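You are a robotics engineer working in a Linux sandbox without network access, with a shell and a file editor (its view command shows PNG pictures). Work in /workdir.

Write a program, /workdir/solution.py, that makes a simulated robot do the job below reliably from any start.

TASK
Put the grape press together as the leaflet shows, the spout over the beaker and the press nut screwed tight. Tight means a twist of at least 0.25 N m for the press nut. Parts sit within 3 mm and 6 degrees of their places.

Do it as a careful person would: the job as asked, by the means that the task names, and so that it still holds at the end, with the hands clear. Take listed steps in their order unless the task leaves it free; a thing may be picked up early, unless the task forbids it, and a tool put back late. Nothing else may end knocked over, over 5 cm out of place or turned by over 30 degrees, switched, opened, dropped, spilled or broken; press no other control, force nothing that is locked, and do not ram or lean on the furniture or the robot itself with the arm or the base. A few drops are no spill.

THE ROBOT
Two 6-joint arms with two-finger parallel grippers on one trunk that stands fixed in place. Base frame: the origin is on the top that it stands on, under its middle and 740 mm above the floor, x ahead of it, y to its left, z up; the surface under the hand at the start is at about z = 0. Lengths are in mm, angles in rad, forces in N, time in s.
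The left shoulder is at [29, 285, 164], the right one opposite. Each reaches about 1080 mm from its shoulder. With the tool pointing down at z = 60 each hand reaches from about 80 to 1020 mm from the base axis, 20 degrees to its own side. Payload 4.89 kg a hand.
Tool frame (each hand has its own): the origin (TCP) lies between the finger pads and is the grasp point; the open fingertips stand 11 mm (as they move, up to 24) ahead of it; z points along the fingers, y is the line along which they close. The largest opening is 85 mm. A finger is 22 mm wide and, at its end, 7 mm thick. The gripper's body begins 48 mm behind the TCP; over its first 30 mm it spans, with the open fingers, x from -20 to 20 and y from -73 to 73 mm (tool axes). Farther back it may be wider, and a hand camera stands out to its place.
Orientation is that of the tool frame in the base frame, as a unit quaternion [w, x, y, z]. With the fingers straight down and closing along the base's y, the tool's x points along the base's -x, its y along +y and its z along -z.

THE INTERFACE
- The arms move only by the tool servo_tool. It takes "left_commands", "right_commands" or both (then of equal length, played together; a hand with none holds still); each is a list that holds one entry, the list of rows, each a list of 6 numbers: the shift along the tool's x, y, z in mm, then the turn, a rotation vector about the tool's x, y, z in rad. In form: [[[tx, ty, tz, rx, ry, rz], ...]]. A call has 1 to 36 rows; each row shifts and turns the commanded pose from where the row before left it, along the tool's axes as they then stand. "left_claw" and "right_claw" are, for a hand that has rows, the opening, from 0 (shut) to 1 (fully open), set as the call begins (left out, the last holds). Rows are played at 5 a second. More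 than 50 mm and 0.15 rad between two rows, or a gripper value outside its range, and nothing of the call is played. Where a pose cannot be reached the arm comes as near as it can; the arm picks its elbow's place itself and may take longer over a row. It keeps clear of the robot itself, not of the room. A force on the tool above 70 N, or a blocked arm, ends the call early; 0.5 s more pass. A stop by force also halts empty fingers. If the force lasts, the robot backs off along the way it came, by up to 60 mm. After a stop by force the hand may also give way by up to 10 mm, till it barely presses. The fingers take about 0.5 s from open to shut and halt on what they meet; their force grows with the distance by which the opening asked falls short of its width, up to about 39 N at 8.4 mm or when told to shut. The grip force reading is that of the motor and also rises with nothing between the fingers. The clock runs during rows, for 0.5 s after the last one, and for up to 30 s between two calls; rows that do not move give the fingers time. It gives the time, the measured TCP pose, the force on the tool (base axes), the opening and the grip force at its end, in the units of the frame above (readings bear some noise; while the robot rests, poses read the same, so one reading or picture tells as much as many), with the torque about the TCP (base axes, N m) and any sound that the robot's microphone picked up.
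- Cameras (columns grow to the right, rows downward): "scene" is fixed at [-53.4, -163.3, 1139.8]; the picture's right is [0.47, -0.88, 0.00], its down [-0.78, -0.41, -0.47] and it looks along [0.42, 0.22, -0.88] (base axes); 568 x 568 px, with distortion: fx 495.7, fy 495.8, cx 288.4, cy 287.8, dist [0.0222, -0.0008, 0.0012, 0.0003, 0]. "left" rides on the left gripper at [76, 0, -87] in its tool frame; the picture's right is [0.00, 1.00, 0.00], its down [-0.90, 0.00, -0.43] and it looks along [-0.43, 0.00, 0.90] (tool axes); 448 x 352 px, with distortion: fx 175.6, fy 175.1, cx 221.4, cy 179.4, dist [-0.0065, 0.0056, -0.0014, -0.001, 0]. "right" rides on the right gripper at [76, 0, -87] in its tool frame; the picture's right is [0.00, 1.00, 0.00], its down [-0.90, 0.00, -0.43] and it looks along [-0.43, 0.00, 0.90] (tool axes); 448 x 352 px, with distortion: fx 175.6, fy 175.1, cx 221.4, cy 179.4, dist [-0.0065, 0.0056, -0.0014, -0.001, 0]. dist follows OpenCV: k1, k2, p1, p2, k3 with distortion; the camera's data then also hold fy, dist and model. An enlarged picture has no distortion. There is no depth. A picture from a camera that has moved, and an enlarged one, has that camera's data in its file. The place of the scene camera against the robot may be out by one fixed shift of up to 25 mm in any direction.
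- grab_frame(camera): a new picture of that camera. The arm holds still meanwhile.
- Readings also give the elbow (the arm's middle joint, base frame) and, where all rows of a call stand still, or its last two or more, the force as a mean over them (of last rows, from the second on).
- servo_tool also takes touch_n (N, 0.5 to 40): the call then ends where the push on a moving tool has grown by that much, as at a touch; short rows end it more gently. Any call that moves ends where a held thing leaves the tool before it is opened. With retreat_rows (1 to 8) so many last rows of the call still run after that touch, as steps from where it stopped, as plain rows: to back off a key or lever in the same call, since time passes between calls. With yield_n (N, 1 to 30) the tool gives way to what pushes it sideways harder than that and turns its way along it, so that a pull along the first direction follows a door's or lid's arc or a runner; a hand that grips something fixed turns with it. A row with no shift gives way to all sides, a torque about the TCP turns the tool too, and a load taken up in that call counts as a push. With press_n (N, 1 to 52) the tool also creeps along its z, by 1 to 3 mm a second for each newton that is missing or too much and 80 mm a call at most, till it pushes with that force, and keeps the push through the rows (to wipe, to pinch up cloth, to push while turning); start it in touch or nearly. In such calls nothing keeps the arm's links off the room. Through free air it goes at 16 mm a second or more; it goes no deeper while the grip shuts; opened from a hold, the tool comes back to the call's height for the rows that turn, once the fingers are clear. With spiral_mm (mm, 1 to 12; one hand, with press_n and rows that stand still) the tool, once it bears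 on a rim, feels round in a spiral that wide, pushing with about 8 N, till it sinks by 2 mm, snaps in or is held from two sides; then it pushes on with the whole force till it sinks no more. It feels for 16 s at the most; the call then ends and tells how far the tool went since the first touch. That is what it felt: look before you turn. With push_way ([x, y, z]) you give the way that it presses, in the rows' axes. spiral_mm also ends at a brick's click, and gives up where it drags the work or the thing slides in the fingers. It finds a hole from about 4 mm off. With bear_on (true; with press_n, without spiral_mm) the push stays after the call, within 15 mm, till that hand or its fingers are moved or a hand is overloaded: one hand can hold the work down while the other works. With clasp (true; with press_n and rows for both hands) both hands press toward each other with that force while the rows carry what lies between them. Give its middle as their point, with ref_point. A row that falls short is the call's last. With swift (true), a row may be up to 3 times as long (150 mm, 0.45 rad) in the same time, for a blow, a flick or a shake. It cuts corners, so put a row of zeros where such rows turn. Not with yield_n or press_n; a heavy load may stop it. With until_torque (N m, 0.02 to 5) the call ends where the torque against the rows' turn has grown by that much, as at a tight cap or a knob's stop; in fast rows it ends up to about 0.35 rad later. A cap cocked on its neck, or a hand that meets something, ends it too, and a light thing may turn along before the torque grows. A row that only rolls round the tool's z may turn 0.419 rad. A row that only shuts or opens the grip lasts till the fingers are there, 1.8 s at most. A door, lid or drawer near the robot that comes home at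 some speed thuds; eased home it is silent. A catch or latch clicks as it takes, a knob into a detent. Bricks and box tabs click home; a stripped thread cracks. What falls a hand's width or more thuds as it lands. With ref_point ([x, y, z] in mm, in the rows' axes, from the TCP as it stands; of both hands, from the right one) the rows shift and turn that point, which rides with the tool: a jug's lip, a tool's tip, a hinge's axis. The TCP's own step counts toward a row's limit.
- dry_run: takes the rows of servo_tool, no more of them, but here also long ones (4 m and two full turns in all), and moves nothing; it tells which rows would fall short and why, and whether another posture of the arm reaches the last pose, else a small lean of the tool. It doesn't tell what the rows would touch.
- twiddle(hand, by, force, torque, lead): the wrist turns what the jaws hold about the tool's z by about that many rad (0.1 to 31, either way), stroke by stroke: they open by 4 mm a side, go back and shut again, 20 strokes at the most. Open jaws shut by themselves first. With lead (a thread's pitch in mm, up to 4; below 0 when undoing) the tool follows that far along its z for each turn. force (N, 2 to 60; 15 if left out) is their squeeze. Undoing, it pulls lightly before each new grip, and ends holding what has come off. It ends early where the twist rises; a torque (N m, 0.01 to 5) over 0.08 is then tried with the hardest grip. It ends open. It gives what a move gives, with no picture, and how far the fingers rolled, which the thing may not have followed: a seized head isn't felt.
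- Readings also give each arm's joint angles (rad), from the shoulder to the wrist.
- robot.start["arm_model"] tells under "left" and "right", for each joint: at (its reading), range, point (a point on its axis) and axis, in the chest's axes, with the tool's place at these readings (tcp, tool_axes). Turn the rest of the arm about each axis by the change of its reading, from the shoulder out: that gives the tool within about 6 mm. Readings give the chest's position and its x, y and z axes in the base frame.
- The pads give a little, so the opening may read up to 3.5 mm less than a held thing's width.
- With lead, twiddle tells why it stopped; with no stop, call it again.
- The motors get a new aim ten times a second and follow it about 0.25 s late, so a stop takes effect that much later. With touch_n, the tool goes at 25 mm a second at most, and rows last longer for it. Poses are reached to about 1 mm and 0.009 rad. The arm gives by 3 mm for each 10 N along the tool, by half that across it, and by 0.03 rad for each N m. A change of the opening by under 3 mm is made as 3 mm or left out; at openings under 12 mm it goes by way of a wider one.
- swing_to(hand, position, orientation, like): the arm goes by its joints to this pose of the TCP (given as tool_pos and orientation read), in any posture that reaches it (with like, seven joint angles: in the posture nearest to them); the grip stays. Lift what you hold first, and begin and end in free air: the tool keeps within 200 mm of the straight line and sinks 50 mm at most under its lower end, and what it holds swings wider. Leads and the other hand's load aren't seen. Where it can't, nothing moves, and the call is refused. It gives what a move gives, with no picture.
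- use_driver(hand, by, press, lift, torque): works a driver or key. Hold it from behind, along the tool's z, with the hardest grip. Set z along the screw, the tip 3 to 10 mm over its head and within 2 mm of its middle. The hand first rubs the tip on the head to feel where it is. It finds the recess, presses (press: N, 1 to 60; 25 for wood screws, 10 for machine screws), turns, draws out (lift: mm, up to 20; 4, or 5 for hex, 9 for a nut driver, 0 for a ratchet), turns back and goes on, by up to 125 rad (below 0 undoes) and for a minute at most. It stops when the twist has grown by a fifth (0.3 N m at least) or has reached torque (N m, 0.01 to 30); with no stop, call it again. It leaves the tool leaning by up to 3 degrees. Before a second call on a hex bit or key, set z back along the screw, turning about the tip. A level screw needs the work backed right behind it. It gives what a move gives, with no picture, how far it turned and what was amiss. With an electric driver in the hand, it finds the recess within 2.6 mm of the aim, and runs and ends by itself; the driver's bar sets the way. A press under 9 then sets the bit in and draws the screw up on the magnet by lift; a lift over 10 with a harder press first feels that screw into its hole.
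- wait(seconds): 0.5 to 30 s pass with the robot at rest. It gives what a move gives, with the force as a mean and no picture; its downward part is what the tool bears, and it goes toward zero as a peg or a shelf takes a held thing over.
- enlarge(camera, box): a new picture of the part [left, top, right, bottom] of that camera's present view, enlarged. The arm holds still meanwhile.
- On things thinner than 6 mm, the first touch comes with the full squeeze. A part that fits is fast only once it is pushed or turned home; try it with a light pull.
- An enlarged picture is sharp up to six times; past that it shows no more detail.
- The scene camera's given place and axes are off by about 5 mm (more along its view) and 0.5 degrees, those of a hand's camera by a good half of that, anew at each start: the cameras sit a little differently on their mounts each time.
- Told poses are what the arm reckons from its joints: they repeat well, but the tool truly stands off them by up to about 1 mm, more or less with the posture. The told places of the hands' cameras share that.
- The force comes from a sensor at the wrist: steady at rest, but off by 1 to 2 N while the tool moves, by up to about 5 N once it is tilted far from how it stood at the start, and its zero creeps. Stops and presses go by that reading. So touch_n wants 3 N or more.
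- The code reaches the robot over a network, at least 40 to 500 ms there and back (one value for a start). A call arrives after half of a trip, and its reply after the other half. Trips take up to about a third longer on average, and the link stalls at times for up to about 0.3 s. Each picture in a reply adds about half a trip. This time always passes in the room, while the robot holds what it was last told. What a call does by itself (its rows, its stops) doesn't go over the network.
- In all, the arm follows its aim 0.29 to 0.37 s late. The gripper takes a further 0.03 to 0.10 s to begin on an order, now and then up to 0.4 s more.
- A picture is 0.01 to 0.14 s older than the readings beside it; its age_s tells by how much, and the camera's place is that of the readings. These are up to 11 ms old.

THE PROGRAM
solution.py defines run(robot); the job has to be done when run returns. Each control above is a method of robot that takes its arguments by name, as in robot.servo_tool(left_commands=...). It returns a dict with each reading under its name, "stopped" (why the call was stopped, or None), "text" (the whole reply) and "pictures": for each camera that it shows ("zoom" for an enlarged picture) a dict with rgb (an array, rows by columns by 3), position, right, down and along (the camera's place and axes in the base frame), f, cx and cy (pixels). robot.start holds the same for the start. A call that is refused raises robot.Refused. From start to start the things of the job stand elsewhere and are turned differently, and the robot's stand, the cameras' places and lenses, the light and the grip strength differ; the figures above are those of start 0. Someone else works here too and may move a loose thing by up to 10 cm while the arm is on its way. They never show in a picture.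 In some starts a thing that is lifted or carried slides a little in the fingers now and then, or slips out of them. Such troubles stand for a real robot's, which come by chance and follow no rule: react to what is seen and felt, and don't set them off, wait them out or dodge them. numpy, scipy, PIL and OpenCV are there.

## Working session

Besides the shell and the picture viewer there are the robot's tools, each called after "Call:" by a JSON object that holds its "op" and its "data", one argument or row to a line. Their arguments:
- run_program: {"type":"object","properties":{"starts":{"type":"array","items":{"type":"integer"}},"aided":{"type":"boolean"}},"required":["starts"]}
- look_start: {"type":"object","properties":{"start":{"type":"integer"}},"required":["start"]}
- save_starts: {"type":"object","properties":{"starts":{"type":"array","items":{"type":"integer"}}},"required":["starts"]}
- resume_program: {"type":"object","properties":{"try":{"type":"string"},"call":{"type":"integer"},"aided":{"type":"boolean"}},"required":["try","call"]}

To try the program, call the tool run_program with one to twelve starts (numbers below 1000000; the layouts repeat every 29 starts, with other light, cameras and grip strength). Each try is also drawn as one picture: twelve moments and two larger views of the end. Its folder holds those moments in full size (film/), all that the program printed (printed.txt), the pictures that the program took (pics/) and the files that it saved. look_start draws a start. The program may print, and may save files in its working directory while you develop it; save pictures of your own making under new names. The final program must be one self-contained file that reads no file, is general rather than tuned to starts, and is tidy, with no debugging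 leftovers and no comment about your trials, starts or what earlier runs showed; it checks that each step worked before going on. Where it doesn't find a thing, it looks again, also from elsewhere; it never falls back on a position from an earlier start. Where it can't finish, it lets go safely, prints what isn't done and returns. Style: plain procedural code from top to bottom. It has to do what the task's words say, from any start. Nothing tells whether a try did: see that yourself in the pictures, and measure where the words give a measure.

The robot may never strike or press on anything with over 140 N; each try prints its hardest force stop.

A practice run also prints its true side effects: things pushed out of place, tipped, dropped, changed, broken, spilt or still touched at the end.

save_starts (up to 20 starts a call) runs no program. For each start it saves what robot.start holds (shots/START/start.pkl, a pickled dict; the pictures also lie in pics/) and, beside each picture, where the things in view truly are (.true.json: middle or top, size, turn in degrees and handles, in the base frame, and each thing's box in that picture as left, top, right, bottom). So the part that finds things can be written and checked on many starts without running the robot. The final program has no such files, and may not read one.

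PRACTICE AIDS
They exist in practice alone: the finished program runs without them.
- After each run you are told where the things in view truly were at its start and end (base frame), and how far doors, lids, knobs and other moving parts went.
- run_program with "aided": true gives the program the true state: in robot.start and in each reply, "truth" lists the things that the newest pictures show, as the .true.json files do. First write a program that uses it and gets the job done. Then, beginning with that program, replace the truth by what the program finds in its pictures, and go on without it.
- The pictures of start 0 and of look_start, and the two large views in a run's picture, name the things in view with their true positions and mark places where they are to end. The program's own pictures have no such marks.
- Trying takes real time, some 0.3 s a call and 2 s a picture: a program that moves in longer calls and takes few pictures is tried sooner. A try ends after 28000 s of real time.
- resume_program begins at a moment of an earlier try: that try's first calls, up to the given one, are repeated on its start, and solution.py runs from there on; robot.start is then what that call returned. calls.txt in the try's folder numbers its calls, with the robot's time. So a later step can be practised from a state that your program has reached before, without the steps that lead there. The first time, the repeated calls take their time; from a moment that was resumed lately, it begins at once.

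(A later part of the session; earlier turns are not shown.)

```bash
cd /workdir && cat src/z_dev.py && cat build.py && cat my/lg.sh && cat my/mv.py my/ov.py my/sub.py && ls runs | tail -20
```

```text
# ================================================================ DEV ONLY
import pickle, time, traceback, glob, os
np.set_printoptions(precision=1, suppress=True, linewidth=200)
DEV = {"views": [], "fits": [], "calls": 0, "out": None}
def log(*a):
    _print(f"[{DEV['calls']} t{STATE['reply']['time_s']:.0f}]", *a, file=DEV["out"], flush=True)
def fmt(p): return f"{place_of(p)} rv{np.degrees(turn_of(p))}"
class Spy:
    def __init__(self, robot): self.r = robot; self.start = robot.start; self.Refused = robot.Refused
    def __getattr__(self, name):
        def f(**k):
            DEV["calls"] += 1
            return getattr(self.r, name)(**k)
        return f
_make_view = make_view
def make_view(hand, picture, tool, opening):
    v = _make_view(hand, picture, tool, opening); v["id"] = len(DEV["views"])
    DEV["views"].append(dict(hand=hand, jpg=cv2.imencode(".png", picture["rgb"])[1], f=picture["f"], cx=picture["cx"], cy=picture["cy"], tool=tool, opening=opening))
    return v
_best_fit = best_fit
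def best_fit(name, guesses, views, reach, loose, others=(), **k):
    pose, score = _best_fit(name, guesses, views, reach, loose, others, **k)
    inh = bool((views[0]["tool"] == np.eye(4)).all())
    DEV["fits"].append(dict(name=name, views=[v["id"] for v in views], pose=pose, score=score, others=list(others), inhand=inh, guess=guesses[0], mount=dict(STATE["mount"])))
    d = inverse(guesses[0]) @ pose
    log(f"fit#{len(DEV['fits'])-1} {name}{' inhand' if inh else ''} v{[v['id'] for v in views]} s{score:.2f} {place_of(pose)} tilt{np.degrees(tilt_of(pose)):.1f} d{fmt(d)}")
    return pose, score
_play = play
def play(hand, rows, opening=None, **o):
    s = _play(hand, rows, opening, **o); r = STATE["reply"]
    short = [k + ':' + str(v)[:90] for k, v in r.items() if "reach" in k or "sound" in k or "heard" in k or "micro" in k]
    if s or o or short or (opening is not None and len(rows) == 1) or rows[0][5] == 0.08:
        log(f"play {hand} n{len(rows)} op{opening} {o} -> {place_of(tool_pose(hand))} F{force_on(hand)} M{r[hand+'_moment']} w{opening_of(hand)} g{r[hand+'_gripper_force']}", (s or "")[:110], short or "")
    return s
_go = go
def go(hand, *poses, **k):
    start = tool_pose(hand)
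    try: _go(hand, *poses, **k)
    except RuntimeError:
        log("GOFAIL from", fmt(start), "via", [place_of(p) for p in poses], "at", fmt(tool_pose(hand)), STATE["reply"][hand + "_joint angles"], STATE["reply"]["text"][:500].replace("\n", " | "))
        raise
_settle = settle
def settle(hand, pose):
    c = DEV["calls"]; _settle(hand, pose); log(f"settle n{DEV['calls']-c} {place_of(tool_pose(hand)) - place_of(pose)} {1000*turn_of(tool_pose(hand) @ inverse(pose))}")
_plan_move = plan_move
def plan_move(name, pose, seat):
    c = DEV["calls"]; t = time.process_time(); m = _plan_move(name, pose, seat); hand = m["hand"]; a = m["pose"] @ m["grip"]; b = m["seat"] @ m["grip"]
    log(f"plan {hand} {name} {'' if m['direct'] else 'STOPGAP '}c{m['cost']:.1f} dry{DEV['calls']-c} cpu{time.process_time()-t:.1f} at{place_of(a)} z{a[:3,2]} roll{roll_of(hand, a):.1f} strain{strain(hand, a):.1f} put{place_of(b)} z{b[:3,2]} roll{roll_of(hand, b):.1f}")
    return m
_note = note_loose_parts
def note_loose_parts(hand, view):
    _note(hand, view); log("loose v%d" % view["id"], " ".join(f"{n[:3]}{s:.1f}({p[0,3]:.0f},{p[1,3]:.0f})" for s, n, p in STATE["loose"]))
_do_step = do_step
def do_step(name, number):
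    pickle.dump({k: v for k, v in STATE.items() if k not in ("robot", "reply")}, open(f"state_{STEPS.index((name, number))}.pkl", "wb"))
    log(f"=== STEP {STEPS.index((name, number))} {name} {number}")
    r = _do_step(name, number)
    if name == "stand":
        log("wall", STATE["wall"], "rack", fmt(STATE["rack"]))
        for h in HANDS: log(h, fmt(STATE["stand"][h]), STATE["mount"][h] * [1, 1, 1, 1000, 1000, 1000])
    return r
_print = print
def print(*a):
    log("PRINT", *a); _print(*[str(x)[:110] for x in a])
_recover = recover
def recover(hand, name):
    log("RECOVER", hand, name, "load" if STATE["load"] else "", opening_of(hand), place_of(tool_pose(hand)), "from", place_of(STATE["taken"]) if STATE["load"] else None)
    _recover(hand, name)
_sightings = sightings
def sightings(name, hand):
    for hand, rough in _sightings(name, hand):
        log("sight", name, hand, place_of(rough)); yield hand, rough
_run = run
def run(robot):
    global STEPS
    DEV["out"] = open("log.txt", "w"); t = time.time(); robot = Spy(robot)
    try:
        if RESUME:
            STATE.update(load=None, taken=None, vacated=[], tried=[]); STATE.update(pickle.loads(RESUME[1])); STATE.update(robot=robot, reply=robot.start)
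            if EXP: exec(EXP, globals())
            for name, number in STEPS[RESUME[0]:LAST]: do_step(name, number)
        else:
            STEPS = STEPS[:LAST]; _run(robot)
    except Exception:
        log(traceback.format_exc()[-700:]); _print("EXC", traceback.format_exc()[-200:])
    log("end; real", round(time.time() - t), "s")
    pickle.dump({k: DEV[k] for k in ("views", "fits")}, open("dev.pkl", "wb"))
# usage: build.py final | dev [last] [run_dir step]
import sys,glob,pickle,re
a=sys.argv[1:]
s=''.join(open(f).read().rstrip()+'\n\n\n' for f in sorted(glob.glob('/workdir/src/[a-y]_*.py'))).rstrip()+'\n'
if a[0] in('dev','exp'):
    exp=open('/workdir/my/exp.py').read() if a[0]=='exp' else None
    s+=open('/workdir/src/z_dev.py').read()
    s+=f"\nLAST={a[1] if len(a)>1 else 99}\n"
    if len(a)>2:
        st=pickle.load(open(f'{a[2]}/state_{a[3]}.pkl','rb'))
        import numpy as np
        st['lens']={h:{**st['lens'][h],'rgb':np.zeros((352,448,0))} for h in ('left','right')}
        s+=f"RESUME=({a[3]},{pickle.dumps(st)!r})\n"
        print(re.search(r'\[(\d+) t\d+\] === STEP '+a[3]+' ',open(a[2]+'/log.txt').read())[0])
    else: s+="RESUME=None\n"
    s+=f"EXP={exp!r}\n"
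open('/workdir/solution.py','w').write(s)
compile(s,'solution.py','exec')
#!/bin/bash
# usage: lg.sh [run] : compact log
d=${1:-$(ls -d /workdir/runs/* | tail -1)}
grep -v '^  \|^$' $d/log.txt | sed "s/opNone //; s/'touch_n': /t/; s/stopped in row \([0-9]*\) ([a-z]* hand): the force on the tool changed.*now li/TOUCH\1/; s/  */ /g; s/-0\. /0 /g; s/\[ /[/g; s/ \]/]/g; s/play //; s/stopped in row \([0-9]*\) ([a-z]* hand): the force on the tool changed.*/TOUCH\1/; s/ M\[[^]]*\]//"
# usage: mv.py prefix cols scale start:item ... (item = fit id or vN)
import sys
exec(open('/workdir/my/ov.py').read().split("if __name__")[0])
ims=[]; cache={}
for a in sys.argv[4:]:
    s,it=a.split(':'); d=f'/workdir/runs/{sys.argv[1]}_start{s}'
    if d not in cache: cache={d:load(d)}
    D=cache[d]
    for it in it.split(','):
      if it[0]=='v':
        im=getview(D,int(it[1:]))['rgb']; cv2.putText(im,f'{s} {it}',(4,16),0,0.55,(255,255,0),1,cv2.LINE_AA); ims.append(im); continue
      F,vs=fitviews(D,int(it))
      ims+=[overlay(v,F['name'],F['pose'],F['others'],txt=f"{s} #{it} v{v['id']} {F['name']} {F['score']:.2f}") for v in vs]
sheet(ims,int(sys.argv[2]),float(sys.argv[3]))
# usage: ov.py run_dir cols scale fit ids... (vN = raw view N)
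import sys,glob,pickle
exec(''.join(open(f).read() for f in sorted(glob.glob('/workdir/src/[a-y]_*.py'))))
np.set_printoptions(precision=2,suppress=True,linewidth=200)
def load(d): return pickle.load(open(d+'/dev.pkl','rb'))
def getview(D,i,inhand=False):
    c=D['views'][i]; rgb=cv2.imdecode(c['jpg'],1); v=make_view(c['hand'],{**c,'rgb':rgb},np.eye(4) if inhand else c['tool'],c['opening']); v['rgb']=rgb; v['id']=i; return v
def overlay(view,name,pose,others=(),im=None,txt=''):
    im=view['rgb'].copy() if im is None else im
    P,W=seen_edges(name,pose,view,others)
    if len(P):
      for u,v in project(view,moved(pose,P)): cv2.circle(im,(int(round(u*16)),int(round(v*16))),9,(0,255,0),-1,cv2.LINE_AA,4)
    cv2.putText(im,txt,(4,16),0,0.55,(255,255,0),1,cv2.LINE_AA); return im
def sheet(ims,cols=4,scale=1,out='/workdir/my/v.png'):
    ims=list(ims)
    while len(ims)%cols: ims.append(0*ims[0])
    im=np.vstack([np.hstack(ims[i:i+cols]) for i in range(0,len(ims),cols)])[...,::-1]
    cv2.imwrite(out,cv2.resize(im,None,fx=scale,fy=scale,interpolation=cv2.INTER_AREA if scale<1 else cv2.INTER_CUBIC))
def fitviews(D,k):
    F=D['fits'][k]; STATE['mount']=dict(F['mount']); return F,[getview(D,i,F['inhand']) for i in F['views']]
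if __name__=='__main__':
    D=load(sys.argv[1]); ims=[]
    for a in sys.argv[4:]:
        if a[0]=='v':
            im=getview(D,int(a[1:]))['rgb']; cv2.putText(im,a,(4,16),0,0.55,(255,255,0),1,cv2.LINE_AA); ims.append(im); continue
        F,vs=fitviews(D,int(a))
        ims+=[overlay(v,F['name'],F['pose'],F['others'],txt=f"#{a} v{v['id']} {F['name']} {F['score']:.2f}") for v in vs]
    sheet(ims,int(sys.argv[2]),float(sys.argv[3]))
def sub(f,a,b,n=1):
    s=open(f).read(); assert s.count(a)>=1,(f,a); assert n==0 or s.count(a)==n,(f,a,s.count(a)); open(f,'w').write(s.replace(a,b))
def between(f,a,b,new):
    s=open(f).read(); i=s.index(a); j=s.index(b,i) if b else len(s); open(f,'w').write(s[:i]+new+s[j:])
A,B,C,D,J,Z=['/workdir/src/'+n+'.py' for n in ('a_head','b_motion','c_vision','d_look','e_job','z_dev')]
031_start75
031_start77
031_start78
031_start80
031_start81
031_start83
031_start86
032_start81
033_start100
033_start102
033_start103
033_start34
033_start67
033_start68
033_start69
033_start75
033_start77
033_start80
033_start83
033_start86
```

```bash
cd /workdir && ls runs/033_start83 && grep -n "" runs/033_start83/log.txt | sed -n '1,400p' | grep -n "STEP" | head -30
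```

```text
calls.txt
dev.pkl
film
film.png
log.txt
pics
printed.txt
solution.py
state_0.pkl
state_1.pkl
state_10.pkl
state_11.pkl
state_12.pkl
state_2.pkl
state_3.pkl
state_4.pkl
state_5.pkl
state_6.pkl
state_7.pkl
state_8.pkl
state_9.pkl
1:1:[2 t3] === STEP 0 stand 0
8:8:[47 t75] === STEP 1 beaker 0
26:26:[84 t131] === STEP 2 pan 0
47:47:[123 t193] === STEP 3 strainer 0
65:65:[161 t259] === STEP 4 stave 0
104:104:[218 t349] === STEP 5 stave 1
118:118:[246 t393] === STEP 6 stave 2
132:132:[274 t439] === STEP 7 stave 3
146:146:[304 t486] === STEP 8 stave 4
160:160:[334 t534] === STEP 9 stave 5
174:174:[362 t581] === STEP 10 stave 6
188:188:[392 t630] === STEP 11 stave 7
202:202:[419 t675] === STEP 12 stave 8
```

```bash
cd /workdir && bash my/lg.sh runs/033_start83 | sed -n '188,420p' | grep -v "loose v\|settle" | cut -c1-170 | head -150
```

```text
[392 t630] === STEP 11 stave 7
[394 t630] plan right stave c2.1 dry2 cpu0.3 at[439.7 -254.4 126.6] z[0 0. -1.] roll-1.5 strain0.0 put[406.5 19.5 191.5] z[0 0 -1.] roll1.0
[397 t640] fit#83 stave v[94] s0.76 [439.8 -253.4 13.5] tilt0.1 d[0.6 -0.4 -0.1] rv[-0.1 0.2 -0.4]
[399 t644] right n6 {t5.0} -> [440.2 -253.5 126.5] F[-0.1 0.7 0.] w20.0 g0.0 
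[400 t646] right n1 op0.0 {} -> [440.2 -253.5 126.5] F[-0.2 0.5 0.2] w8.8 g35.8 
[405 t656] fit#84 stave inhand v[95] s0.91 [0.1 0.5 112.8] tilt179.7 d[-0.1 0.5 0.2] rv[0.3 0.1 0.]
[406 t656] fit#85 stand v[96] s0.87 [389.3 -30.1 -0.1] tilt0.0 d[-0.4 -0.2 -0.1] rv[0. 0 0.1]
[406 t656] fit#86 pan v[95] s0.70 [390.5 -30.7 73.9] tilt0.9 d[0.2 0.5 0.1] rv[0 0 0.1]
[409 t665] right n12 {t5.0} -> [406.4 19.3 191.5] F[-0.4 0.8 0.7] w8.8 g35.3 TOUCH12
[410 t666] right n1 op13.8 {} -> [406.4 19.3 191.5] F[-0.4 0.7 0.] w14.0 g0.1 
[416 t671] fit#87 stand v[98] s0.86 [389.5 -30.1 -0.1] tilt0.1 d[-0.2 -0.3 -0.2] rv[0 0. 0.1]
[419 t675] fit#88 stave v[97, 99] s0.75 [405.9 19.4 79.3] tilt0.2 d[0.5 0.3 0.7] rv[0. -0.2 0.2]
[419 t675] === STEP 12 stave 8
[421 t680] fit#89 rack v[100] s0.50 [466. -309. 13.3] tilt0.3 d[-21. -7.7 -0.7] rv[-0.3 0. 2.9]
[421 t680] fit#90 bars v[100] s0.94 [466.4 -309.6 13.2] tilt0.4 d[-21.6 -8.1 -0.8] rv[0.4 -0.2 3.]
[427 t686] fit#91 stave v[101, 102] s0.28 [491.6 -424.9 12.7] tilt0.3 d[-3.4 2.4 0.] rv[-0.5 -0.1 -0.1]
[427 t686] fit#92 stave v[101, 102] s0.27 [491.6 -372.3 12.9] tilt0.2 d[-6.8 2.3 0.1] rv[-0.3 0 0.]
[427 t686] fit#93 stave v[101, 102] s0.19 [489.8 -311.6 13.] tilt0.2 d[-2. 4.1 0] rv[-0.2 0.1 0.]
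[427 t686] fit#94 stave v[101, 102] s0.29 [493. -247. 13.2] tilt0.5 d[6.5 0.9 0] rv[0.1 0 0]
[427 t686] fit#95 stave v[101, 102] s0.18 [492.3 -193.4 13.4] tilt0.3 d[4.1 1.5 0.] rv[-0.1 0. 0]
[427 t686] fit#96 stave v[101, 102] s0.21 [441.4 -423.7 13.1] tilt0.6 d[-2.1 -2.5 0.] rv[0.2 -0.2 0.1]
[427 t686] fit#97 stave v[101, 102] s0.22 [442. -368.6 13.3] tilt0.4 d[-3. -3.1 0.1] rv[-0.1 0 0.1]
[427 t686] fit#98 stave v[101, 102] s0.25 [440. -309. 13.3] tilt0.6 d[0.6 -1.1 -0.1] rv[0.2 0. 0.]
[427 t686] fit#99 stave v[101, 102] s0.30 [440.5 -247.4 13.7] tilt0.7 d[6.2 -1.7 0.1] rv[0.3 0.1 0.1]
[427 t686] fit#100 stave v[101, 102] s0.00 [439.6 -193.4 13.8] tilt0.3 d[4.2 -0.8 0.1] rv[-0.2 -0.1 0.1]
[429 t692] sight stave right [408.8 -150.7 30.]
[432 t697] fit#101 stave v[104] s0.81 [400.5 -198.2 23.5] tilt88.7 d[0 -13.5 1.7] rv[-1.3 0. 0.1]
[435 t703] fit#102 stave v[104, 105] s0.70 [400.3 -198.7 18.7] tilt85.3 d[0.1 -4.8 -0.6] rv[-3.4 0 0.1]
[435 t703] PRINT stave: neither hand can take it
[435 t703] RECOVER right stave 85.2 [329. -150.3 295.3] from None
[440 t713] fit#103 stand v[107] s0.78 [389.8 -29.4 -0.2] tilt0.0 d[0 0.4 -0.2] rv[0 0 0.1]
[443 t716] fit#104 stave v[106, 108] s0.11 [374.1 20.4 79.4] tilt1.7 d[-0.2 -1.1 0.9] rv[1.2 -1.1 1.5]
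[445 t721] fit#105 rack v[109] s0.51 [466.1 -308.9 13.5] tilt0.3 d[-24.4 -7.9 -0.5] rv[-0.3 0. 2.9]
[445 t721] fit#106 bars v[109] s0.94 [466.5 -309.4 13.2] tilt0.4 d[-24.8 -8.3 -0.8] rv[0.4 -0.2 3.]
[451 t728] fit#107 stave v[110, 111] s0.27 [491.5 -424.4 12.7] tilt0.3 d[-3.1 2.6 0.] rv[-0.5 -0.1 -0.1]
[451 t728] fit#108 stave v[110, 111] s0.24 [491.9 -371.5 13.] tilt0.3 d[-6.1 2.2 0.1] rv[-0.3 -0.1 0]
[451 t728] fit#109 stave v[110, 111] s0.25 [490.7 -312.2 12.9] tilt0.0 d[-2.8 3.3 -0.2] rv[-0.4 0.2 0.1]
[451 t728] fit#110 stave v[110, 111] s0.22 [488.1 -257. 13.3] tilt1.0 d[-3.7 5.9 0.] rv[0.6 -0.2 0.1]
[451 t728] fit#111 stave v[110, 111] s0.24 [493.3 -193.4 13.5] tilt0.3 d[4. 0.7 0.1] rv[-0.1 0. 0]
[451 t728] fit#112 stave v[110, 111] s0.22 [441.3 -423.7 13.] tilt0.6 d[-2.4 -2.2 0.] rv[0.1 -0.1 0.1]
[451 t728] fit#113 stave v[110, 111] s0.23 [442. -364.2 13.3] tilt0.4 d[1.2 -3. 0.1] rv[0. 0.1 0]
[451 t728] fit#114 stave v[110, 111] s0.30 [440.5 -308.4 13.4] tilt0.6 d[0.9 -1.5 0] rv[0.2 0.1 0.]
[451 t728] fit#115 stave v[110, 111] s0.22 [441.3 -253.8 13.6] tilt0.4 d[-0.4 -2.3 0.1] rv[0 0 0.1]
[451 t728] fit#116 stave v[110, 111] s0.00 [439.6 -194.3 13.8] tilt0.4 d[3. -0.7 0.] rv[0 0 0.1]
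[453 t734] sight stave right [408. -151.6 30.]
[456 t739] fit#117 stave v[113] s0.80 [400.3 -198.7 23.5] tilt88.4 d[-0.6 -13.5 2.3] rv[-1.6 0. 0.2]
[459 t745] fit#118 stave v[113, 114] s0.77 [400.1 -199.2 17.9] tilt86.2 d[0.2 -5.6 -0.7] rv[-2.2 -0.1 -0.2]
[459 t745] PRINT stave: neither hand can take it
[459 t745] RECOVER right stave 85.2 [328.7 -109.4 294.3] from None
[465 t756] fit#119 stand v[116] s0.77 [389.4 -30.1 0.] tilt0.1 d[-0.3 -0.3 0] rv[-0.1 0 0.1]
[468 t760] fit#120 stave v[115, 117] s0.11 [374.3 20.2 75.8] tilt3.4 d[-0.4 -0.8 -2.7] rv[-3.2 -1.1 3.5]
[470 t764] fit#121 rack v[118] s0.50 [465.5 -307.6 13.7] tilt0.2 d[-22.9 -7.6 -0.3] rv[-0.2 0. 3.]
[470 t764] fit#122 bars v[118] s0.93 [465.9 -308.3 13.2] tilt0.4 d[-23.6 -8.1 -0.8] rv[0.4 -0.2 3.]
[476 t770] fit#123 stave v[119, 120] s0.25 [491.6 -424. 12.6] tilt0.3 d[-3.6 1.9 0] rv[-0.5 -0.1 -0.1]
[476 t770] fit#124 stave v[119, 120] s0.28 [491.5 -371.8 13.] tilt0.3 d[-7.5 1.9 0.1] rv[-0.5 -0.1 0]
[476 t770] fit#125 stave v[119, 120] s0.26 [490.4 -308. 12.9] tilt0.2 d[0.3 3. -0.2] rv[-0.3 0 0.1]
[476 t770] fit#126 stave v[119, 120] s0.24 [488.9 -257.3 13.3] tilt0.7 d[-5. 4.5 0.] rv[0.3 -0.1 0.1]
[476 t770] fit#127 stave v[119, 120] s0.21 [493.2 -193.2 13.4] tilt0.4 d[3.1 0.2 0.] rv[0. 0 -0.]
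[476 t770] fit#128 stave v[119, 120] s0.21 [441.1 -423.6 13.] tilt0.5 d[-3.3 -2.6 0.1] rv[0.1 -0.1 0.]
[476 t770] fit#129 stave v[119, 120] s0.22 [442. -364. 13.2] tilt0.3 d[0.4 -3.6 0.] rv[-0.1 0.2 -0.1]
[476 t770] fit#130 stave v[119, 120] s0.31 [440.4 -309.3 13.3] tilt0.7 d[-1. -2. -0.] rv[0.2 0 0.]
[476 t770] fit#131 stave v[119, 120] s0.29 [441.2 -247. 13.6] tilt0.5 d[5.4 -2.9 0.1] rv[0.2 0.1 0.]
[476 t770] fit#132 stave v[119, 120] s0.00 [439.8 -193.3 13.8] tilt0.4 d[3.1 -1.4 0.] rv[-0.1 0 0.1]
[478 t776] sight stave right [408.1 -150.7 30.]
[481 t781] fit#133 stave v[122] s0.78 [400.4 -198.7 20.2] tilt82.4 d[-0.8 -16.8 1.3] rv[-7.6 0.1 0.6]
[484 t787] fit#134 stave v[122, 123] s0.77 [400.2 -199.1 19.4] tilt86.0 d[0.1 -0.8 -0.5] rv[3.6 -0.1 -0.5]
[484 t787] PRINT stave: neither hand can take it
[484 t787] RECOVER right stave 85.2 [329.9 -110.8 295.3] from None
[489 t796] fit#135 stand v[125] s0.79 [390. -30. -0.2] tilt0.0 d[0.2 -0.2 -0.2] rv[0 0 0.1]
[492 t800] fit#136 stave v[124, 126] s0.11 [374.8 20.5 76.5] tilt1.8 d[-1. -0.9 -2.1] rv[1.4 -1.1 1.9]
[494 t804] fit#137 rack v[127] s0.50 [466.3 -308.4 13.5] tilt0.3 d[-20.4 -8.5 -0.5] rv[-0.3 0. 3.]
[494 t804] fit#138 bars v[127] s0.94 [466.6 -309.1 13.4] tilt0.4 d[-21.1 -8.8 -0.6] rv[0.4 -0.2 3.1]
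[500 t811] fit#139 stave v[128, 129] s0.27 [491.5 -424.3 12.8] tilt0.3 d[-3.3 2.7 0.] rv[-0.4 -0.1 -0.1]
[500 t811] fit#140 stave v[128, 129] s0.19 [492.8 -371.6 13.2] tilt0.6 d[-6.6 1.3 0.2] rv[0.2 0 0]
[500 t811] fit#141 stave v[128, 129] s0.24 [490.8 -312.1 13.1] tilt0.1 d[-3.1 3.3 -0.1] rv[-0.4 0.1 0.1]
[500 t811] fit#142 stave v[128, 129] s0.23 [489. -257.4 13.5] tilt0.8 d[-4.4 5.1 0.1] rv[0.4 -0.1 0.1]
[500 t811] fit#143 stave v[128, 129] s0.21 [493.3 -193.3 13.7] tilt0.4 d[3.7 0.7 0.] rv[0 0. -0.1]
[500 t811] fit#144 stave v[128, 129] s0.22 [441.3 -423.5 13.2] tilt0.6 d[-2.4 -2.1 0.] rv[0.1 -0.1 0.1]
[500 t811] fit#145 stave v[128, 129] s0.21 [442. -364.2 13.4] tilt0.4 d[0.9 -2.8 0.1] rv[0. 0. -0.1]
[500 t811] fit#146 stave v[128, 129] s0.29 [440.8 -310.3 13.4] tilt0.6 d[-1.2 -1.7 -0.1] rv[0.2 0 0.]
[500 t811] fit#147 stave v[128, 129] s0.22 [441.3 -253.9 13.8] tilt0.4 d[-0.8 -2.2 0.1] rv[0 0 0.1]
[500 t811] fit#148 stave v[128, 129] s0.00 [440.4 -193. 14.] tilt0.3 d[4. -1.4 0.1] rv[-0.3 -0.1 0.1]
[502 t816] sight stave right [408.6 -151.3 30.]
[505 t822] fit#149 stave v[131] s0.80 [400.7 -198.5 23.8] tilt89.0 d[-0.5 -13.2 2.1] rv[-1. 0.2 0.5]
[508 t828] fit#150 stave v[131, 132] s0.79 [400.5 -198.4 19.4] tilt85.8 d[0.2 -4.4 0.1] rv[-3.3 -0.2 -0.2]
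[508 t828] PRINT stave: neither hand can take it
[508 t828] RECOVER right stave 85.2 [328.8 -109.6 295.4] from None
[513 t837] fit#151 stand v[134] s0.79 [389.9 -30.5 -0.1] tilt0.1 d[0.1 -0.7 -0.1] rv[-0.1 0 0]
[516 t841] fit#152 stave v[133, 135] s0.14 [374.7 20. 77.9] tilt1.9 d[-0.7 -0.5 -0.7] rv[1.6 -1.1 1.8]
[518 t846] fit#153 rack v[136] s0.50 [465.9 -308.7 13.4] tilt0.3 d[-20.1 -8.1 -0.6] rv[-0.3 0. 3.]
[518 t846] fit#154 bars v[136] s0.94 [466.4 -309.3 13.4] tilt0.4 d[-20.7 -8.6 -0.6] rv[0.3 -0.2 3.]
[524 t852] fit#155 stave v[137, 138] s0.27 [491.9 -424.1 12.8] tilt0.4 d[-2.8 2. 0.] rv[-0.5 -0.1 -0.1]
[524 t852] fit#156 stave v[137, 138] s0.27 [491.8 -371.8 13.1] tilt0.3 d[-6.5 2.1 0.1] rv[-0.5 -0.1 0]
[524 t852] fit#157 stave v[137, 138] s0.23 [490.6 -312.3 13.] tilt0.1 d[-3. 3.2 -0.2] rv[-0.3 0.1 0.1]
[524 t852] fit#158 stave v[137, 138] s0.21 [488.7 -256.7 13.5] tilt0.9 d[-3.4 5.2 0.1] rv[0.5 -0.1 0.1]
[524 t852] fit#159 stave v[137, 138] s0.20 [493.7 -193.3 13.7] tilt0.5 d[4. 0.1 0.] rv[0.1 0 -0.1]
[524 t852] fit#160 stave v[137, 138] s0.22 [441.6 -423.4 13.2] tilt0.5 d[-2. -2.6 0.] rv[0.1 -0.1 0.1]
[524 t852] fit#161 stave v[137, 138] s0.22 [442.3 -364.6 13.4] tilt0.4 d[0.8 -3.4 0.1] rv[0 0.1 -0.1]
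[524 t852] fit#162 stave v[137, 138] s0.29 [440.7 -310.5 13.5] tilt0.6 d[-1.2 -1.9 -0.1] rv[0.3 0. 0.]
[524 t852] fit#163 stave v[137, 138] s0.31 [441.3 -247. 13.9] tilt0.6 d[6.3 -2.5 0.1] rv[0.2 0.1 0.1]
[524 t852] fit#164 stave v[137, 138] s0.00 [439.5 -193.9 14.] tilt0.4 d[3.5 -0.7 0.] rv[0. 0. 0.1]
[526 t858] sight stave right [408.3 -151.9 30.]
[529 t863] fit#165 stave v[140] s0.80 [400.6 -198.4 23.8] tilt88.7 d[-0.5 -13.2 2.8] rv[-1.3 0.2 0.4]
[532 t869] fit#166 stave v[140, 141] s0.77 [400.4 -198.8 19.3] tilt85.6 d[0.1 -4.5 -0.4] rv[-3.2 -0.1 -0.1]
[532 t869] PRINT stave: neither hand can take it
[532 t869] RECOVER right stave 85.2 [329. -109.2 294.9] from None
[538 t880] fit#167 stand v[143] s0.79 [390. -29.8 -0.2] tilt0.0 d[0.2 0.1 -0.2] rv[0 0 -0.]
[541 t884] fit#168 stave v[142, 144] s0.14 [374.7 20.7 78.] tilt1.7 d[-1. -1.1 -0.5] rv[1.3 -1. 2.7]
[543 t888] fit#169 rack v[145] s0.51 [465.4 -309.9 13.5] tilt0.2 d[-20.9 -8.6 -0.5] rv[-0.2 0. 3.]
[543 t888] fit#170 bars v[145] s0.93 [465.9 -310.5 13.5] tilt0.4 d[-21.4 -9.1 -0.5] rv[0.3 -0.2 3.1]
[549 t895] fit#171 stave v[146, 147] s0.27 [491.4 -425.1 12.9] tilt0.3 d[-2.7 2.2 0] rv[-0.4 -0.1 -0.1]
[549 t895] fit#172 stave v[146, 147] s0.21 [491.9 -371.8 13.2] tilt0.3 d[-5.4 1.7 0.1] rv[-0.2 -0.1 -0.1]
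[549 t895] fit#173 stave v[146, 147] s0.22 [489.7 -312.4 13.2] tilt0.2 d[-2. 3.7 -0.1] rv[-0.2 0.1 0.1]
[549 t895] fit#174 stave v[146, 147] s0.21 [487.7 -257.8 13.5] tilt0.9 d[-3.4 5.6 0.] rv[0.5 -0.2 0.1]
[549 t895] fit#175 stave v[146, 147] s0.22 [493. -193.6 13.8] tilt0.6 d[4.8 0.2 0.1] rv[0.2 0 -0.1]
[549 t895] fit#176 stave v[146, 147] s0.23 [441.1 -424.3 13.2] tilt0.6 d[-1.8 -2.5 0.] rv[0.1 -0.1 0.]
[549 t895] fit#177 stave v[146, 147] s0.26 [441.8 -368.6 13.5] tilt0.4 d[-2.1 -3.3 0.1] rv[0 0. 0.1]
[549 t895] fit#178 stave v[146, 147] s0.30 [440.3 -308.4 13.6] tilt0.6 d[2.1 -1.9 0] rv[0.2 0. 0.]
[549 t895] fit#179 stave v[146, 147] s0.23 [440.9 -254.1 13.9] tilt0.4 d[0.4 -2.5 0.1] rv[-0.1 -0.1 0.1]
[549 t895] fit#180 stave v[146, 147] s0.00 [439.3 -194.9 14.1] tilt0.4 d[3.6 -1.1 0.] rv[0 0 0.2]
[551 t900] sight stave right [408.6 -152.1 30.]
[554 t906] fit#181 stave v[149] s0.79 [400.8 -198.4 23.3] tilt88.7 d[-0.3 -13.7 3.1] rv[-1.3 0 0.3]
[557 t912] fit#182 stave v[149, 150] s0.66 [400.6 -198.9 17.5] tilt85.5 d[0.1 -5.7 -0.7] rv[-3.3 0.1 -0.3]
[557 t912] PRINT stave: neither hand can take it
[557 t912] RECOVER right stave 85.2 [329.4 -149.6 294.4] from None
[563 t922] fit#183 stand v[152] s0.76 [389.8 -30. -0.2] tilt0.1 d[0. -0.2 -0.3] rv[0 0 0.1]
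[566 t926] fit#184 stave v[151, 153] s0.09 [373.9 20.5 78.3] tilt1.6 d[-0.1 -1.2 -0.2] rv[1. -1.3 0.1]
[568 t931] fit#185 rack v[154] s0.51 [465.7 -309.1 13.7] tilt0.2 d[-19.8 -10.8 -0.3] rv[-0.2 0. 2.9]
[568 t931] fit#186 bars v[154] s0.92 [466.1 -309.6 13.8] tilt0.0 d[-20.3 -11.2 -0.2] rv[0 0 3.1]
[574 t938] fit#187 stave v[155, 156] s0.28 [492. -424.9 13.8] tilt0.4 d[-3.3 1.7 0] rv[-0.4 -0.1 -0.1]
[574 t938] fit#188 stave v[155, 156] s0.26 [494. -371.6 14.] tilt0.4 d[-6.1 -0.4 0.1] rv[0.4 0. 0.]
[574 t938] fit#189 stave v[155, 156] s0.24 [491.1 -311.1 13.9] tilt0.4 d[-1.6 2.4 0.] rv[-0.4 0.1 0.1]
[574 t938] fit#190 stave v[155, 156] s0.22 [488.9 -257.8 14.] tilt0.5 d[-4.2 4.6 0.1] rv[0.5 -0.1 0.1]
[574 t938] fit#191 stave v[155, 156] s0.16 [491.9 -194. 13.9] tilt0.4 d[3.6 1.5 0.] rv[-0.4 0.1 0.1]
[574 t938] fit#192 stave v[155, 156] s0.22 [442. -423.7 13.8] tilt0.2 d[-2.1 -3.3 0.] rv[0.1 -0.1 0.]
[574 t938] fit#193 stave v[155, 156] s0.22 [442.2 -364.6 13.8] tilt0.1 d[1. -3.6 0.] rv[0.1 0. -0.1]
[574 t938] fit#194 stave v[155, 156] s0.29 [441.1 -310.2 13.8] tilt0.2 d[-0.6 -2.5 -0.1] rv[0.2 0. 0.]
[574 t938] fit#195 stave v[155, 156] s0.22 [441.7 -254.1 13.9] tilt0.0 d[-0.5 -3.2 0.] rv[0. 0 0.]
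[574 t938] fit#196 stave v[155, 156] s0.00 [440.1 -193.4 14.] tilt0.1 d[4.3 -1.7 0.1] rv[-0.1 0 0.1]
[576 t943] sight stave right [407.7 -150.6 30.]
[579 t949] fit#197 stave v[158] s0.79 [400.6 -198.8 22.8] tilt87.9 d[-1.4 -14.2 1.3] rv[-2.1 0.2 0.2]
[582 t955] fit#198 stave v[158, 159] s0.69 [400.5 -198.9 20.] tilt85.6 d[0.1 -2.8 -0.2] rv[-2.3 -0.1 0.2]
[582 t955] PRINT stave: neither hand can take it
[582 t955] RECOVER right stave 85.2 [329.6 -149.7 295.3] from None
[587 t964] fit#199 stand v[161] s0.78 [389.7 -30. -0.2] tilt0.0 d[0 -0.2 -0.2] rv[0 0 0.1]
[590 t968] fit#200 stave v[160, 162] s0.14 [373.4 20.1 80.] tilt2.0 d[0.4 -1. 1.5] rv[1.3 -1.6 -0.3]
[592 t973] fit#201 rack v[163] s0.51 [466.2 -309.4 13.2] tilt0.2 d[-25.7 -8.4 -0.8] rv[-0.2 0 2.8]
[592 t973] fit#202 bars v[163] s0.93 [466.7 -309.8 13.7] tilt0.1 d[-26.1 -8.8 -0.3] rv[0 0 3.]
[598 t980] fit#203 stave v[164, 165] s0.29 [492.1 -425. 13.6] tilt0.5 d[-3.2 2.1 0.] rv[-0.5 -0.1 -0.1]
[598 t980] fit#204 stave v[164, 165] s0.29 [492. -372.1 13.7] tilt0.6 d[-6.4 2.3 0.1] rv[-0.5 -0.1 0]
```

```bash
cd /workdir && python3 my/mv.py 033 3 1.0 83:v100,v101,v102,102,v103 && bash my/lg.sh runs/033_start83 | grep "PRINT\|RECOVER\|held\|slip\|GOFAIL" | cut -c1-200 | head -6
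```

```text
[172 t281] right n24 {} -> [389.9 -180.5 307.1] F[-0.2 0.3 0.1] w0.0 g27.3 stopped in row 15 (right hand): the held thing left the tool; the commanded pose is now the measured one ['heard:thud']
[172 t281] GOFAIL from [495.7 -421.6 370.5] rv[127. 127.4 0.4] via [array([487.3, -404.1, 370.1]), array([323.5, -30.8, 263.7])] at [389.9 -180.5 307.1] rv[-32.5 176.9 -0.2] [0.295, -0.253, 0.0, 1.892
[172 t281] PRINT stave: the right hand was stopped in row 15 (right hand): the held thing left the tool; the commanded pose is now the measured one
[172 t281] RECOVER right stave load 0.0 [389.9 -180.5 307.1] from [495.1 -421.6 13.5]
[435 t703] PRINT stave: neither hand can take it
[435 t703] RECOVER right stave 85.2 [329. -150.3 295.3] from None
```

View /workdir/my/v.png

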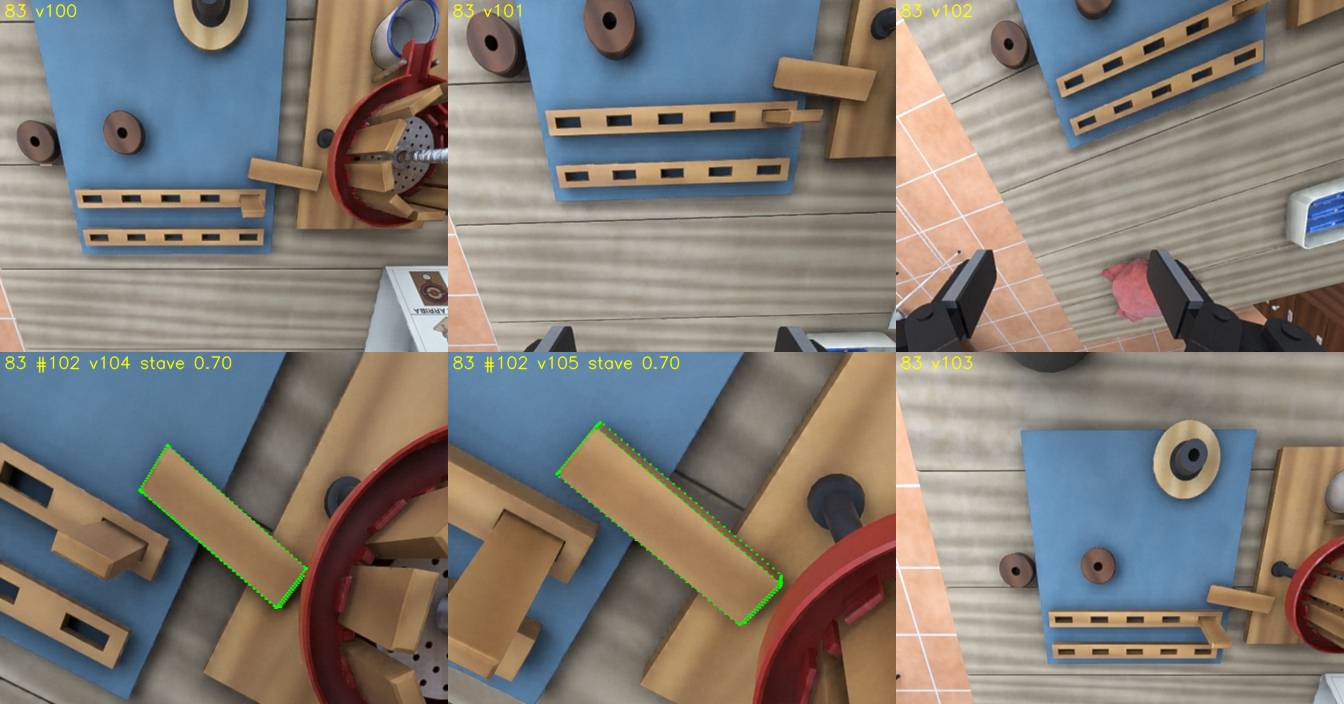

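```bash
cd /workdir && for s in 86 100 68; do echo "== $s"; bash my/lg.sh runs/033_start$s | grep "PRINT\|RECOVER\|plan .*STOPGAP\|STEP 1[2-4]" | cut -c1-150 | uniq -f2 | head -32; done
```

```text
== 86
[260 t347] PRINT stave: the right hand cannot reach that far
[260 t347] RECOVER right stave load 8.8 [214.8 178.9 314.9] from [495.2 -103.4 13.6]
[302 t406] PRINT stave: the right hand cannot reach that far
[302 t406] RECOVER right stave load 8.8 [215. 181.4 315.1] from [495.2 -104.9 13.7]
[328 t493] PRINT stave: the stave would not go on
[359 t534] PRINT stave: the right hand cannot reach that far
[359 t534] RECOVER right stave load 8.8 [216.7 180.5 315.5] from [495. -47.8 13.9]
[403 t595] PRINT stave: the right hand cannot reach that far
[403 t595] RECOVER right stave load 8.8 [216. 179.9 316.5] from [495.4 -47.8 14.1]
[454 t696] PRINT stave: the right hand cannot reach that far
[454 t696] RECOVER right stave load 8.8 [213. 178.3 317.1] from [439.8 -272.4 13.7]
[456 t701] PRINT stave: the right hand was stopped in row 18 (right hand): the held thing left the tool; the commanded pose is now the measured one
[494 t748] PRINT stave: the right hand cannot reach that far
[494 t748] RECOVER right stave load 8.8 [212.1 176.8 315.9] from [439.8 -216.3 13.9]
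[539 t806] PRINT stave: the right hand cannot reach that far
[539 t806] RECOVER right stave load 8.8 [213.7 180.6 309.5] from [440.2 -104.2 13.8]
[684 t1026] PRINT stave: the stave was not found
[684 t1026] RECOVER right stave 85.2 [478.3 -519.1 294.7] from None
[719 t1072] PRINT stave: the right hand cannot reach that far
[719 t1072] RECOVER right stave load 8.8 [215.6 180. 307.8] from [440.1 -48.3 14.]
[739 t1118] PRINT Stopped: the stave could not be put in its place. Not done: stave, stave, stave, stave, stave, stave, stave, hoop, plate, block, blo
== 100
[258 t388] PRINT stave: the right hand was stopped in row 11 (right hand): the held thing left the tool; the commanded pose is now the measured one
[258 t388] RECOVER right stave load 0.0 [426.4 -17.7 326.7] from [519. -155.9 13.4]
[411 t607] === STEP 12 stave 8
[441 t652] === STEP 13 stave 9
[550 t879] PRINT stave: the stave was not found
[550 t879] RECOVER right stave 85.1 [599.3 -340. 440.1] from None
[684 t1153] PRINT stave: the stave was not found
[684 t1153] RECOVER right stave 85.1 [599.6 -339.7 438.7] from None
[739 t1257] PRINT stave: the fingers missed the stave
[739 t1257] RECOVER right stave 0.0 [494.7 -174.7 98.3] from None
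[875 t1528] PRINT stave: the stave was not found
[875 t1528] RECOVER right stave 85.1 [600. -339.8 439.8] from None
[1009 t1797] PRINT stave: the stave was not found
[1009 t1797] RECOVER right stave 85.1 [598.6 -339.9 439.] from None
[1143 t2082] PRINT stave: the stave was not found
[1143 t2082] RECOVER right stave 85.1 [600.8 -339.7 439.7] from None
[1254 t2296] plan right stave STOPGAP c12.8 dry2 cpu0.3 at[516.2 -195.8 42.3] z[0.1 0.8 -0.6] roll1.3 strain0.0 put[498.2 -212. 111.8] z[0.6 0. -0.8] 
[1262 t2315] PRINT stave: the right hand was stopped in row 5 (right hand): the held thing left the tool; the commanded pose is now the measured one
[1262 t2315] RECOVER right stave load 0.0 [514.6 -199.4 236.9] from [519.2 -101.4 22.6]
[1394 t2590] PRINT stave: the stave was not found
[1394 t2590] RECOVER right stave 85.1 [599.9 -340.9 440.1] from None
[1455 t2700] plan right stave STOPGAP c13.0 dry2 cpu0.3 at[534.2 -171.6 38.1] z[0. 0.7 -0.7] roll1.4 strain0.0 put[513.7 -264.8 111.8] z[0.6 0 -0.8] r
[1463 t2720] PRINT stave: the right hand was stopped in row 5 (right hand): the held thing left the tool; the commanded pose is now the measured one
[1463 t2720] RECOVER right stave load 0.0 [538. -177.2 224.7] from [535.3 -78.3 15.8]
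[1467 t2726] PRINT Stopped: the stave could not be put in its place. Not done: stave, hoop, plate, block, block, washer, nut.
== 68
[100 t128] PRINT pan: the left hand was stopped in row 6 (left hand): the held thing left the tool; the commanded pose is now the measured one
[100 t128] RECOVER left pan load 0.0 [356.1 486.9 280.2] from [424.1 448.3 14.5]
[381 t511] PRINT stave: the right hand was stopped in row 5 (right hand): the held thing left the tool; the commanded pose is now the measured one
[381 t511] RECOVER right stave load 0.0 [458.5 -274.6 274.] from [458.6 -275.4 13.3]
[455 t610] === STEP 12 stave 8
[485 t649] === STEP 13 stave 9
[513 t685] === STEP 14 hoop 0
[643 t853] plan right block STOPGAP c7.8 dry8 cpu1.0 at[201.9 -332.1 37.9] z[-0.3 -0.6 -0.7] roll-0.0 strain0.0 put[307. -361. 40.6] z[-0.4 0.8 -0.5] 
[646 t859] PRINT block: the block is no longer where it was
[646 t859] RECOVER right block 64.4 [193.2 -320. 85.1] from None
[844 t1157] PRINT The press is put together and its nut is tight.
```

```bash
cd /workdir && bash my/lg.sh runs/033_start100 | awk '/STEP 13/{f=1} f' | grep -v "loose v\|settle" | grep -v "stave v\[[0-9]*, [0-9]*\] s0.[0-3].*tilt[0-2]\.[0-9] " | sed 's/ d\[.*//' | cut -c1-110 | head -36; echo; bash my/lg.sh runs/033_start86 | awk '/\[539 t806\] RECOVER/{f=1} f' | grep -v "loose v\|settle" | grep -v "stave v\[[0-9]*, [0-9]*\] s0.[0-9].*tilt[0-2]\.[0-9] " | sed 's/ d\[.*//' | cut -c1-110 | head -20
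```

```text
[441 t652] === STEP 13 stave 9
[443 t656] fit#95 rack v[106] s0.47 [490.5 -212.8 13.7] tilt0.2
[443 t656] fit#96 bars v[106] s0.98 [490.5 -212.5 13.8] tilt0.0
[453 t672] sight stave right [321.1 -7.6 30.]
[456 t678] fit#107 stave v[111] s0.68 [290.8 -36.5 29.2] tilt83.1
[459 t684] fit#108 stave v[111, 112] s0.07 [291.1 -36.5 28.] tilt78.8
[459 t684] sight stave right [517.1 -121.6 30.]
[462 t691] fit#109 stave v[113] s0.87 [518.9 -171.7 -15.3] tilt80.5
[465 t697] fit#110 stave v[113, 114] s0.50 [521.9 -176.6 15.9] tilt87.2
[472 t716] sight stave left [420.6 147.6 30.]
[475 t721] fit#111 stave v[118] s0.73 [383.5 154.7 57.2] tilt114.9
[478 t727] fit#112 stave v[118, 119] s0.28 [384.1 154.3 63.2] tilt116.5
[482 t738] sight stave left [516. -121.9 30.]
[486 t747] fit#113 stave v[122] s0.75 [522. -170.3 66.9] tilt113.7
[489 t753] fit#114 stave v[122, 123] s0.49 [517.3 -171. 61.1] tilt111.8
[492 t763] sight stave left [420.9 150.7 30.]
[495 t768] fit#115 stave v[125] s0.71 [373.9 156.2 61.5] tilt104.8
[498 t775] fit#116 stave v[125, 126] s0.39 [374.7 156. 19.1] tilt90.5
[498 t775] sight stave right [464.5 -121.6 30.]
[502 t784] fit#117 stave v[127] s0.65 [488.3 -161.5 87.] tilt112.1
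[505 t790] fit#118 stave v[127, 128] s0.24 [489.2 -164.5 25.2] tilt90.3
[505 t790] sight stave right [517. -122.8 30.]
[508 t797] fit#119 stave v[129] s0.88 [519.1 -179.2 -2.2] tilt84.8
[511 t803] fit#120 stave v[129, 130] s0.48 [518.5 -176. 20.] tilt88.3
[511 t803] sight stave right [462. -120.5 30.]
[514 t809] fit#121 stave v[131] s0.68 [487.9 -189.7 84.5] tilt93.1
[517 t815] fit#122 stave v[131, 132] s0.21 [487.7 -174.3 89.8] tilt113.3
[517 t815] sight stave right [518.5 -121.6 30.]
[520 t821] fit#123 stave v[133] s0.87 [519.4 -182.3 -20.7] tilt72.4
[523 t827] fit#124 stave v[133, 134] s0.38 [518.7 -190.6 14.9] tilt89.9
[523 t827] sight stave left [258. 106.1 30.]
[527 t838] fit#125 stave v[135] s0.62 [308.3 152.1 39.6] tilt78.4
[530 t844] fit#126 stave v[135, 136] s0.28 [303.4 154.2 20.5] tilt90.0
[530 t844] sight stave right [579. -672.8 30.]
[534 t855] fit#127 stave v[137] s0.68 [546.1 -717.3 53.3] tilt118.2
[537 t859] fit#128 stave v[137, 138] s0.06 [543.2 -720.5 29.4] tilt111.2

[539 t806] RECOVER right stave load 8.8 [213.7 180.6 309.5] from [440.2 -104.2 13.8]
[540 t807] right n1 op0.0 {} -> [213.7 180.5 309.2] F[-0.5 -1.4 0.] w8.8 g24.2 
[543 t812] fit#150 stave inhand v[113] s0.85 [-1.5 0. 114.5] tilt179.8
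[543 t812] fit#151 bars v[113] s0.71 [467. -161. 13.9] tilt0.0
[547 t820] right n13 {t5.0} -> [440.8 -105.9 127.4] F[-0.2 -1.4 0.8] w8.8 g24.7 TOUCH13
[548 t821] right n1 op13.8 {} -> [440.8 -105.9 127.4] F[0.2 -1.4 0.3] w13.9 g0.1 
[554 t827] fit#152 stand v[115] s0.84 [235. 116.7 -0.2] tilt0.1
[564 t831] fit#153 stave v[114, 116] s0.13 [216.8 167.8 76.] tilt3.3
[566 t836] fit#154 rack v[117] s0.57 [466.5 -161.6 14.] tilt0.1
[566 t836] fit#155 bars v[117] s0.73 [466.5 -161.1 13.8] tilt0.0
[574 t845] sight stave right [583.2 -649.5 30.]
[577 t851] fit#166 stave v[121] s0.66 [615.3 -692.9 87.] tilt127.7
[580 t854] fit#167 stave v[121, 122] s0.38 [608.4 -704.7 24.8] tilt81.7
[580 t854] sight stave right [427.2 -151.5 30.]
[583 t859] fit#168 stave v[123] s0.36 [368.4 -208. 31.3] tilt71.6
[586 t863] fit#169 stave v[123, 124] s0.06 [365.3 -209.7 48.5] tilt77.8
[590 t871] sight stave right [194.9 44.5 30.]
[593 t875] fit#170 stave v[127] s0.74 [229.4 37.8 70.4] tilt119.5
[596 t880] fit#171 stave v[127, 128] s0.24 [229.2 37.9 71.9] tilt119.8
[596 t880] sight stave right [492.9 -251.5 30.]
```

```bash
cd /workdir && python3 my/mv.py 033 3 1.0 100:v106,110,120 86:v117,v118,v119,v120 | head; grep -n "slip\|left the tool" runs/033_start100/printed.txt | head -3; ls runs/033_start100/film | head -20
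```

```text
1:stave: the right hand was stopped in row 11 (right hand): the held thing left the tool; the commanded pose is 
8:stave: the right hand was stopped in row 5 (right hand): the held thing left the tool; the commanded pose is n
10:stave: the right hand was stopped in row 5 (right hand): the held thing left the tool; the commanded pose is n
00_0s.png
01_69s.png
02_118s.png
03_235s.png
04_462s.png
05_709s.png
06_879s.png
07_1207s.png
08_1652s.png
09_2145s.png
10_2379s.png
11_2730s.png
```

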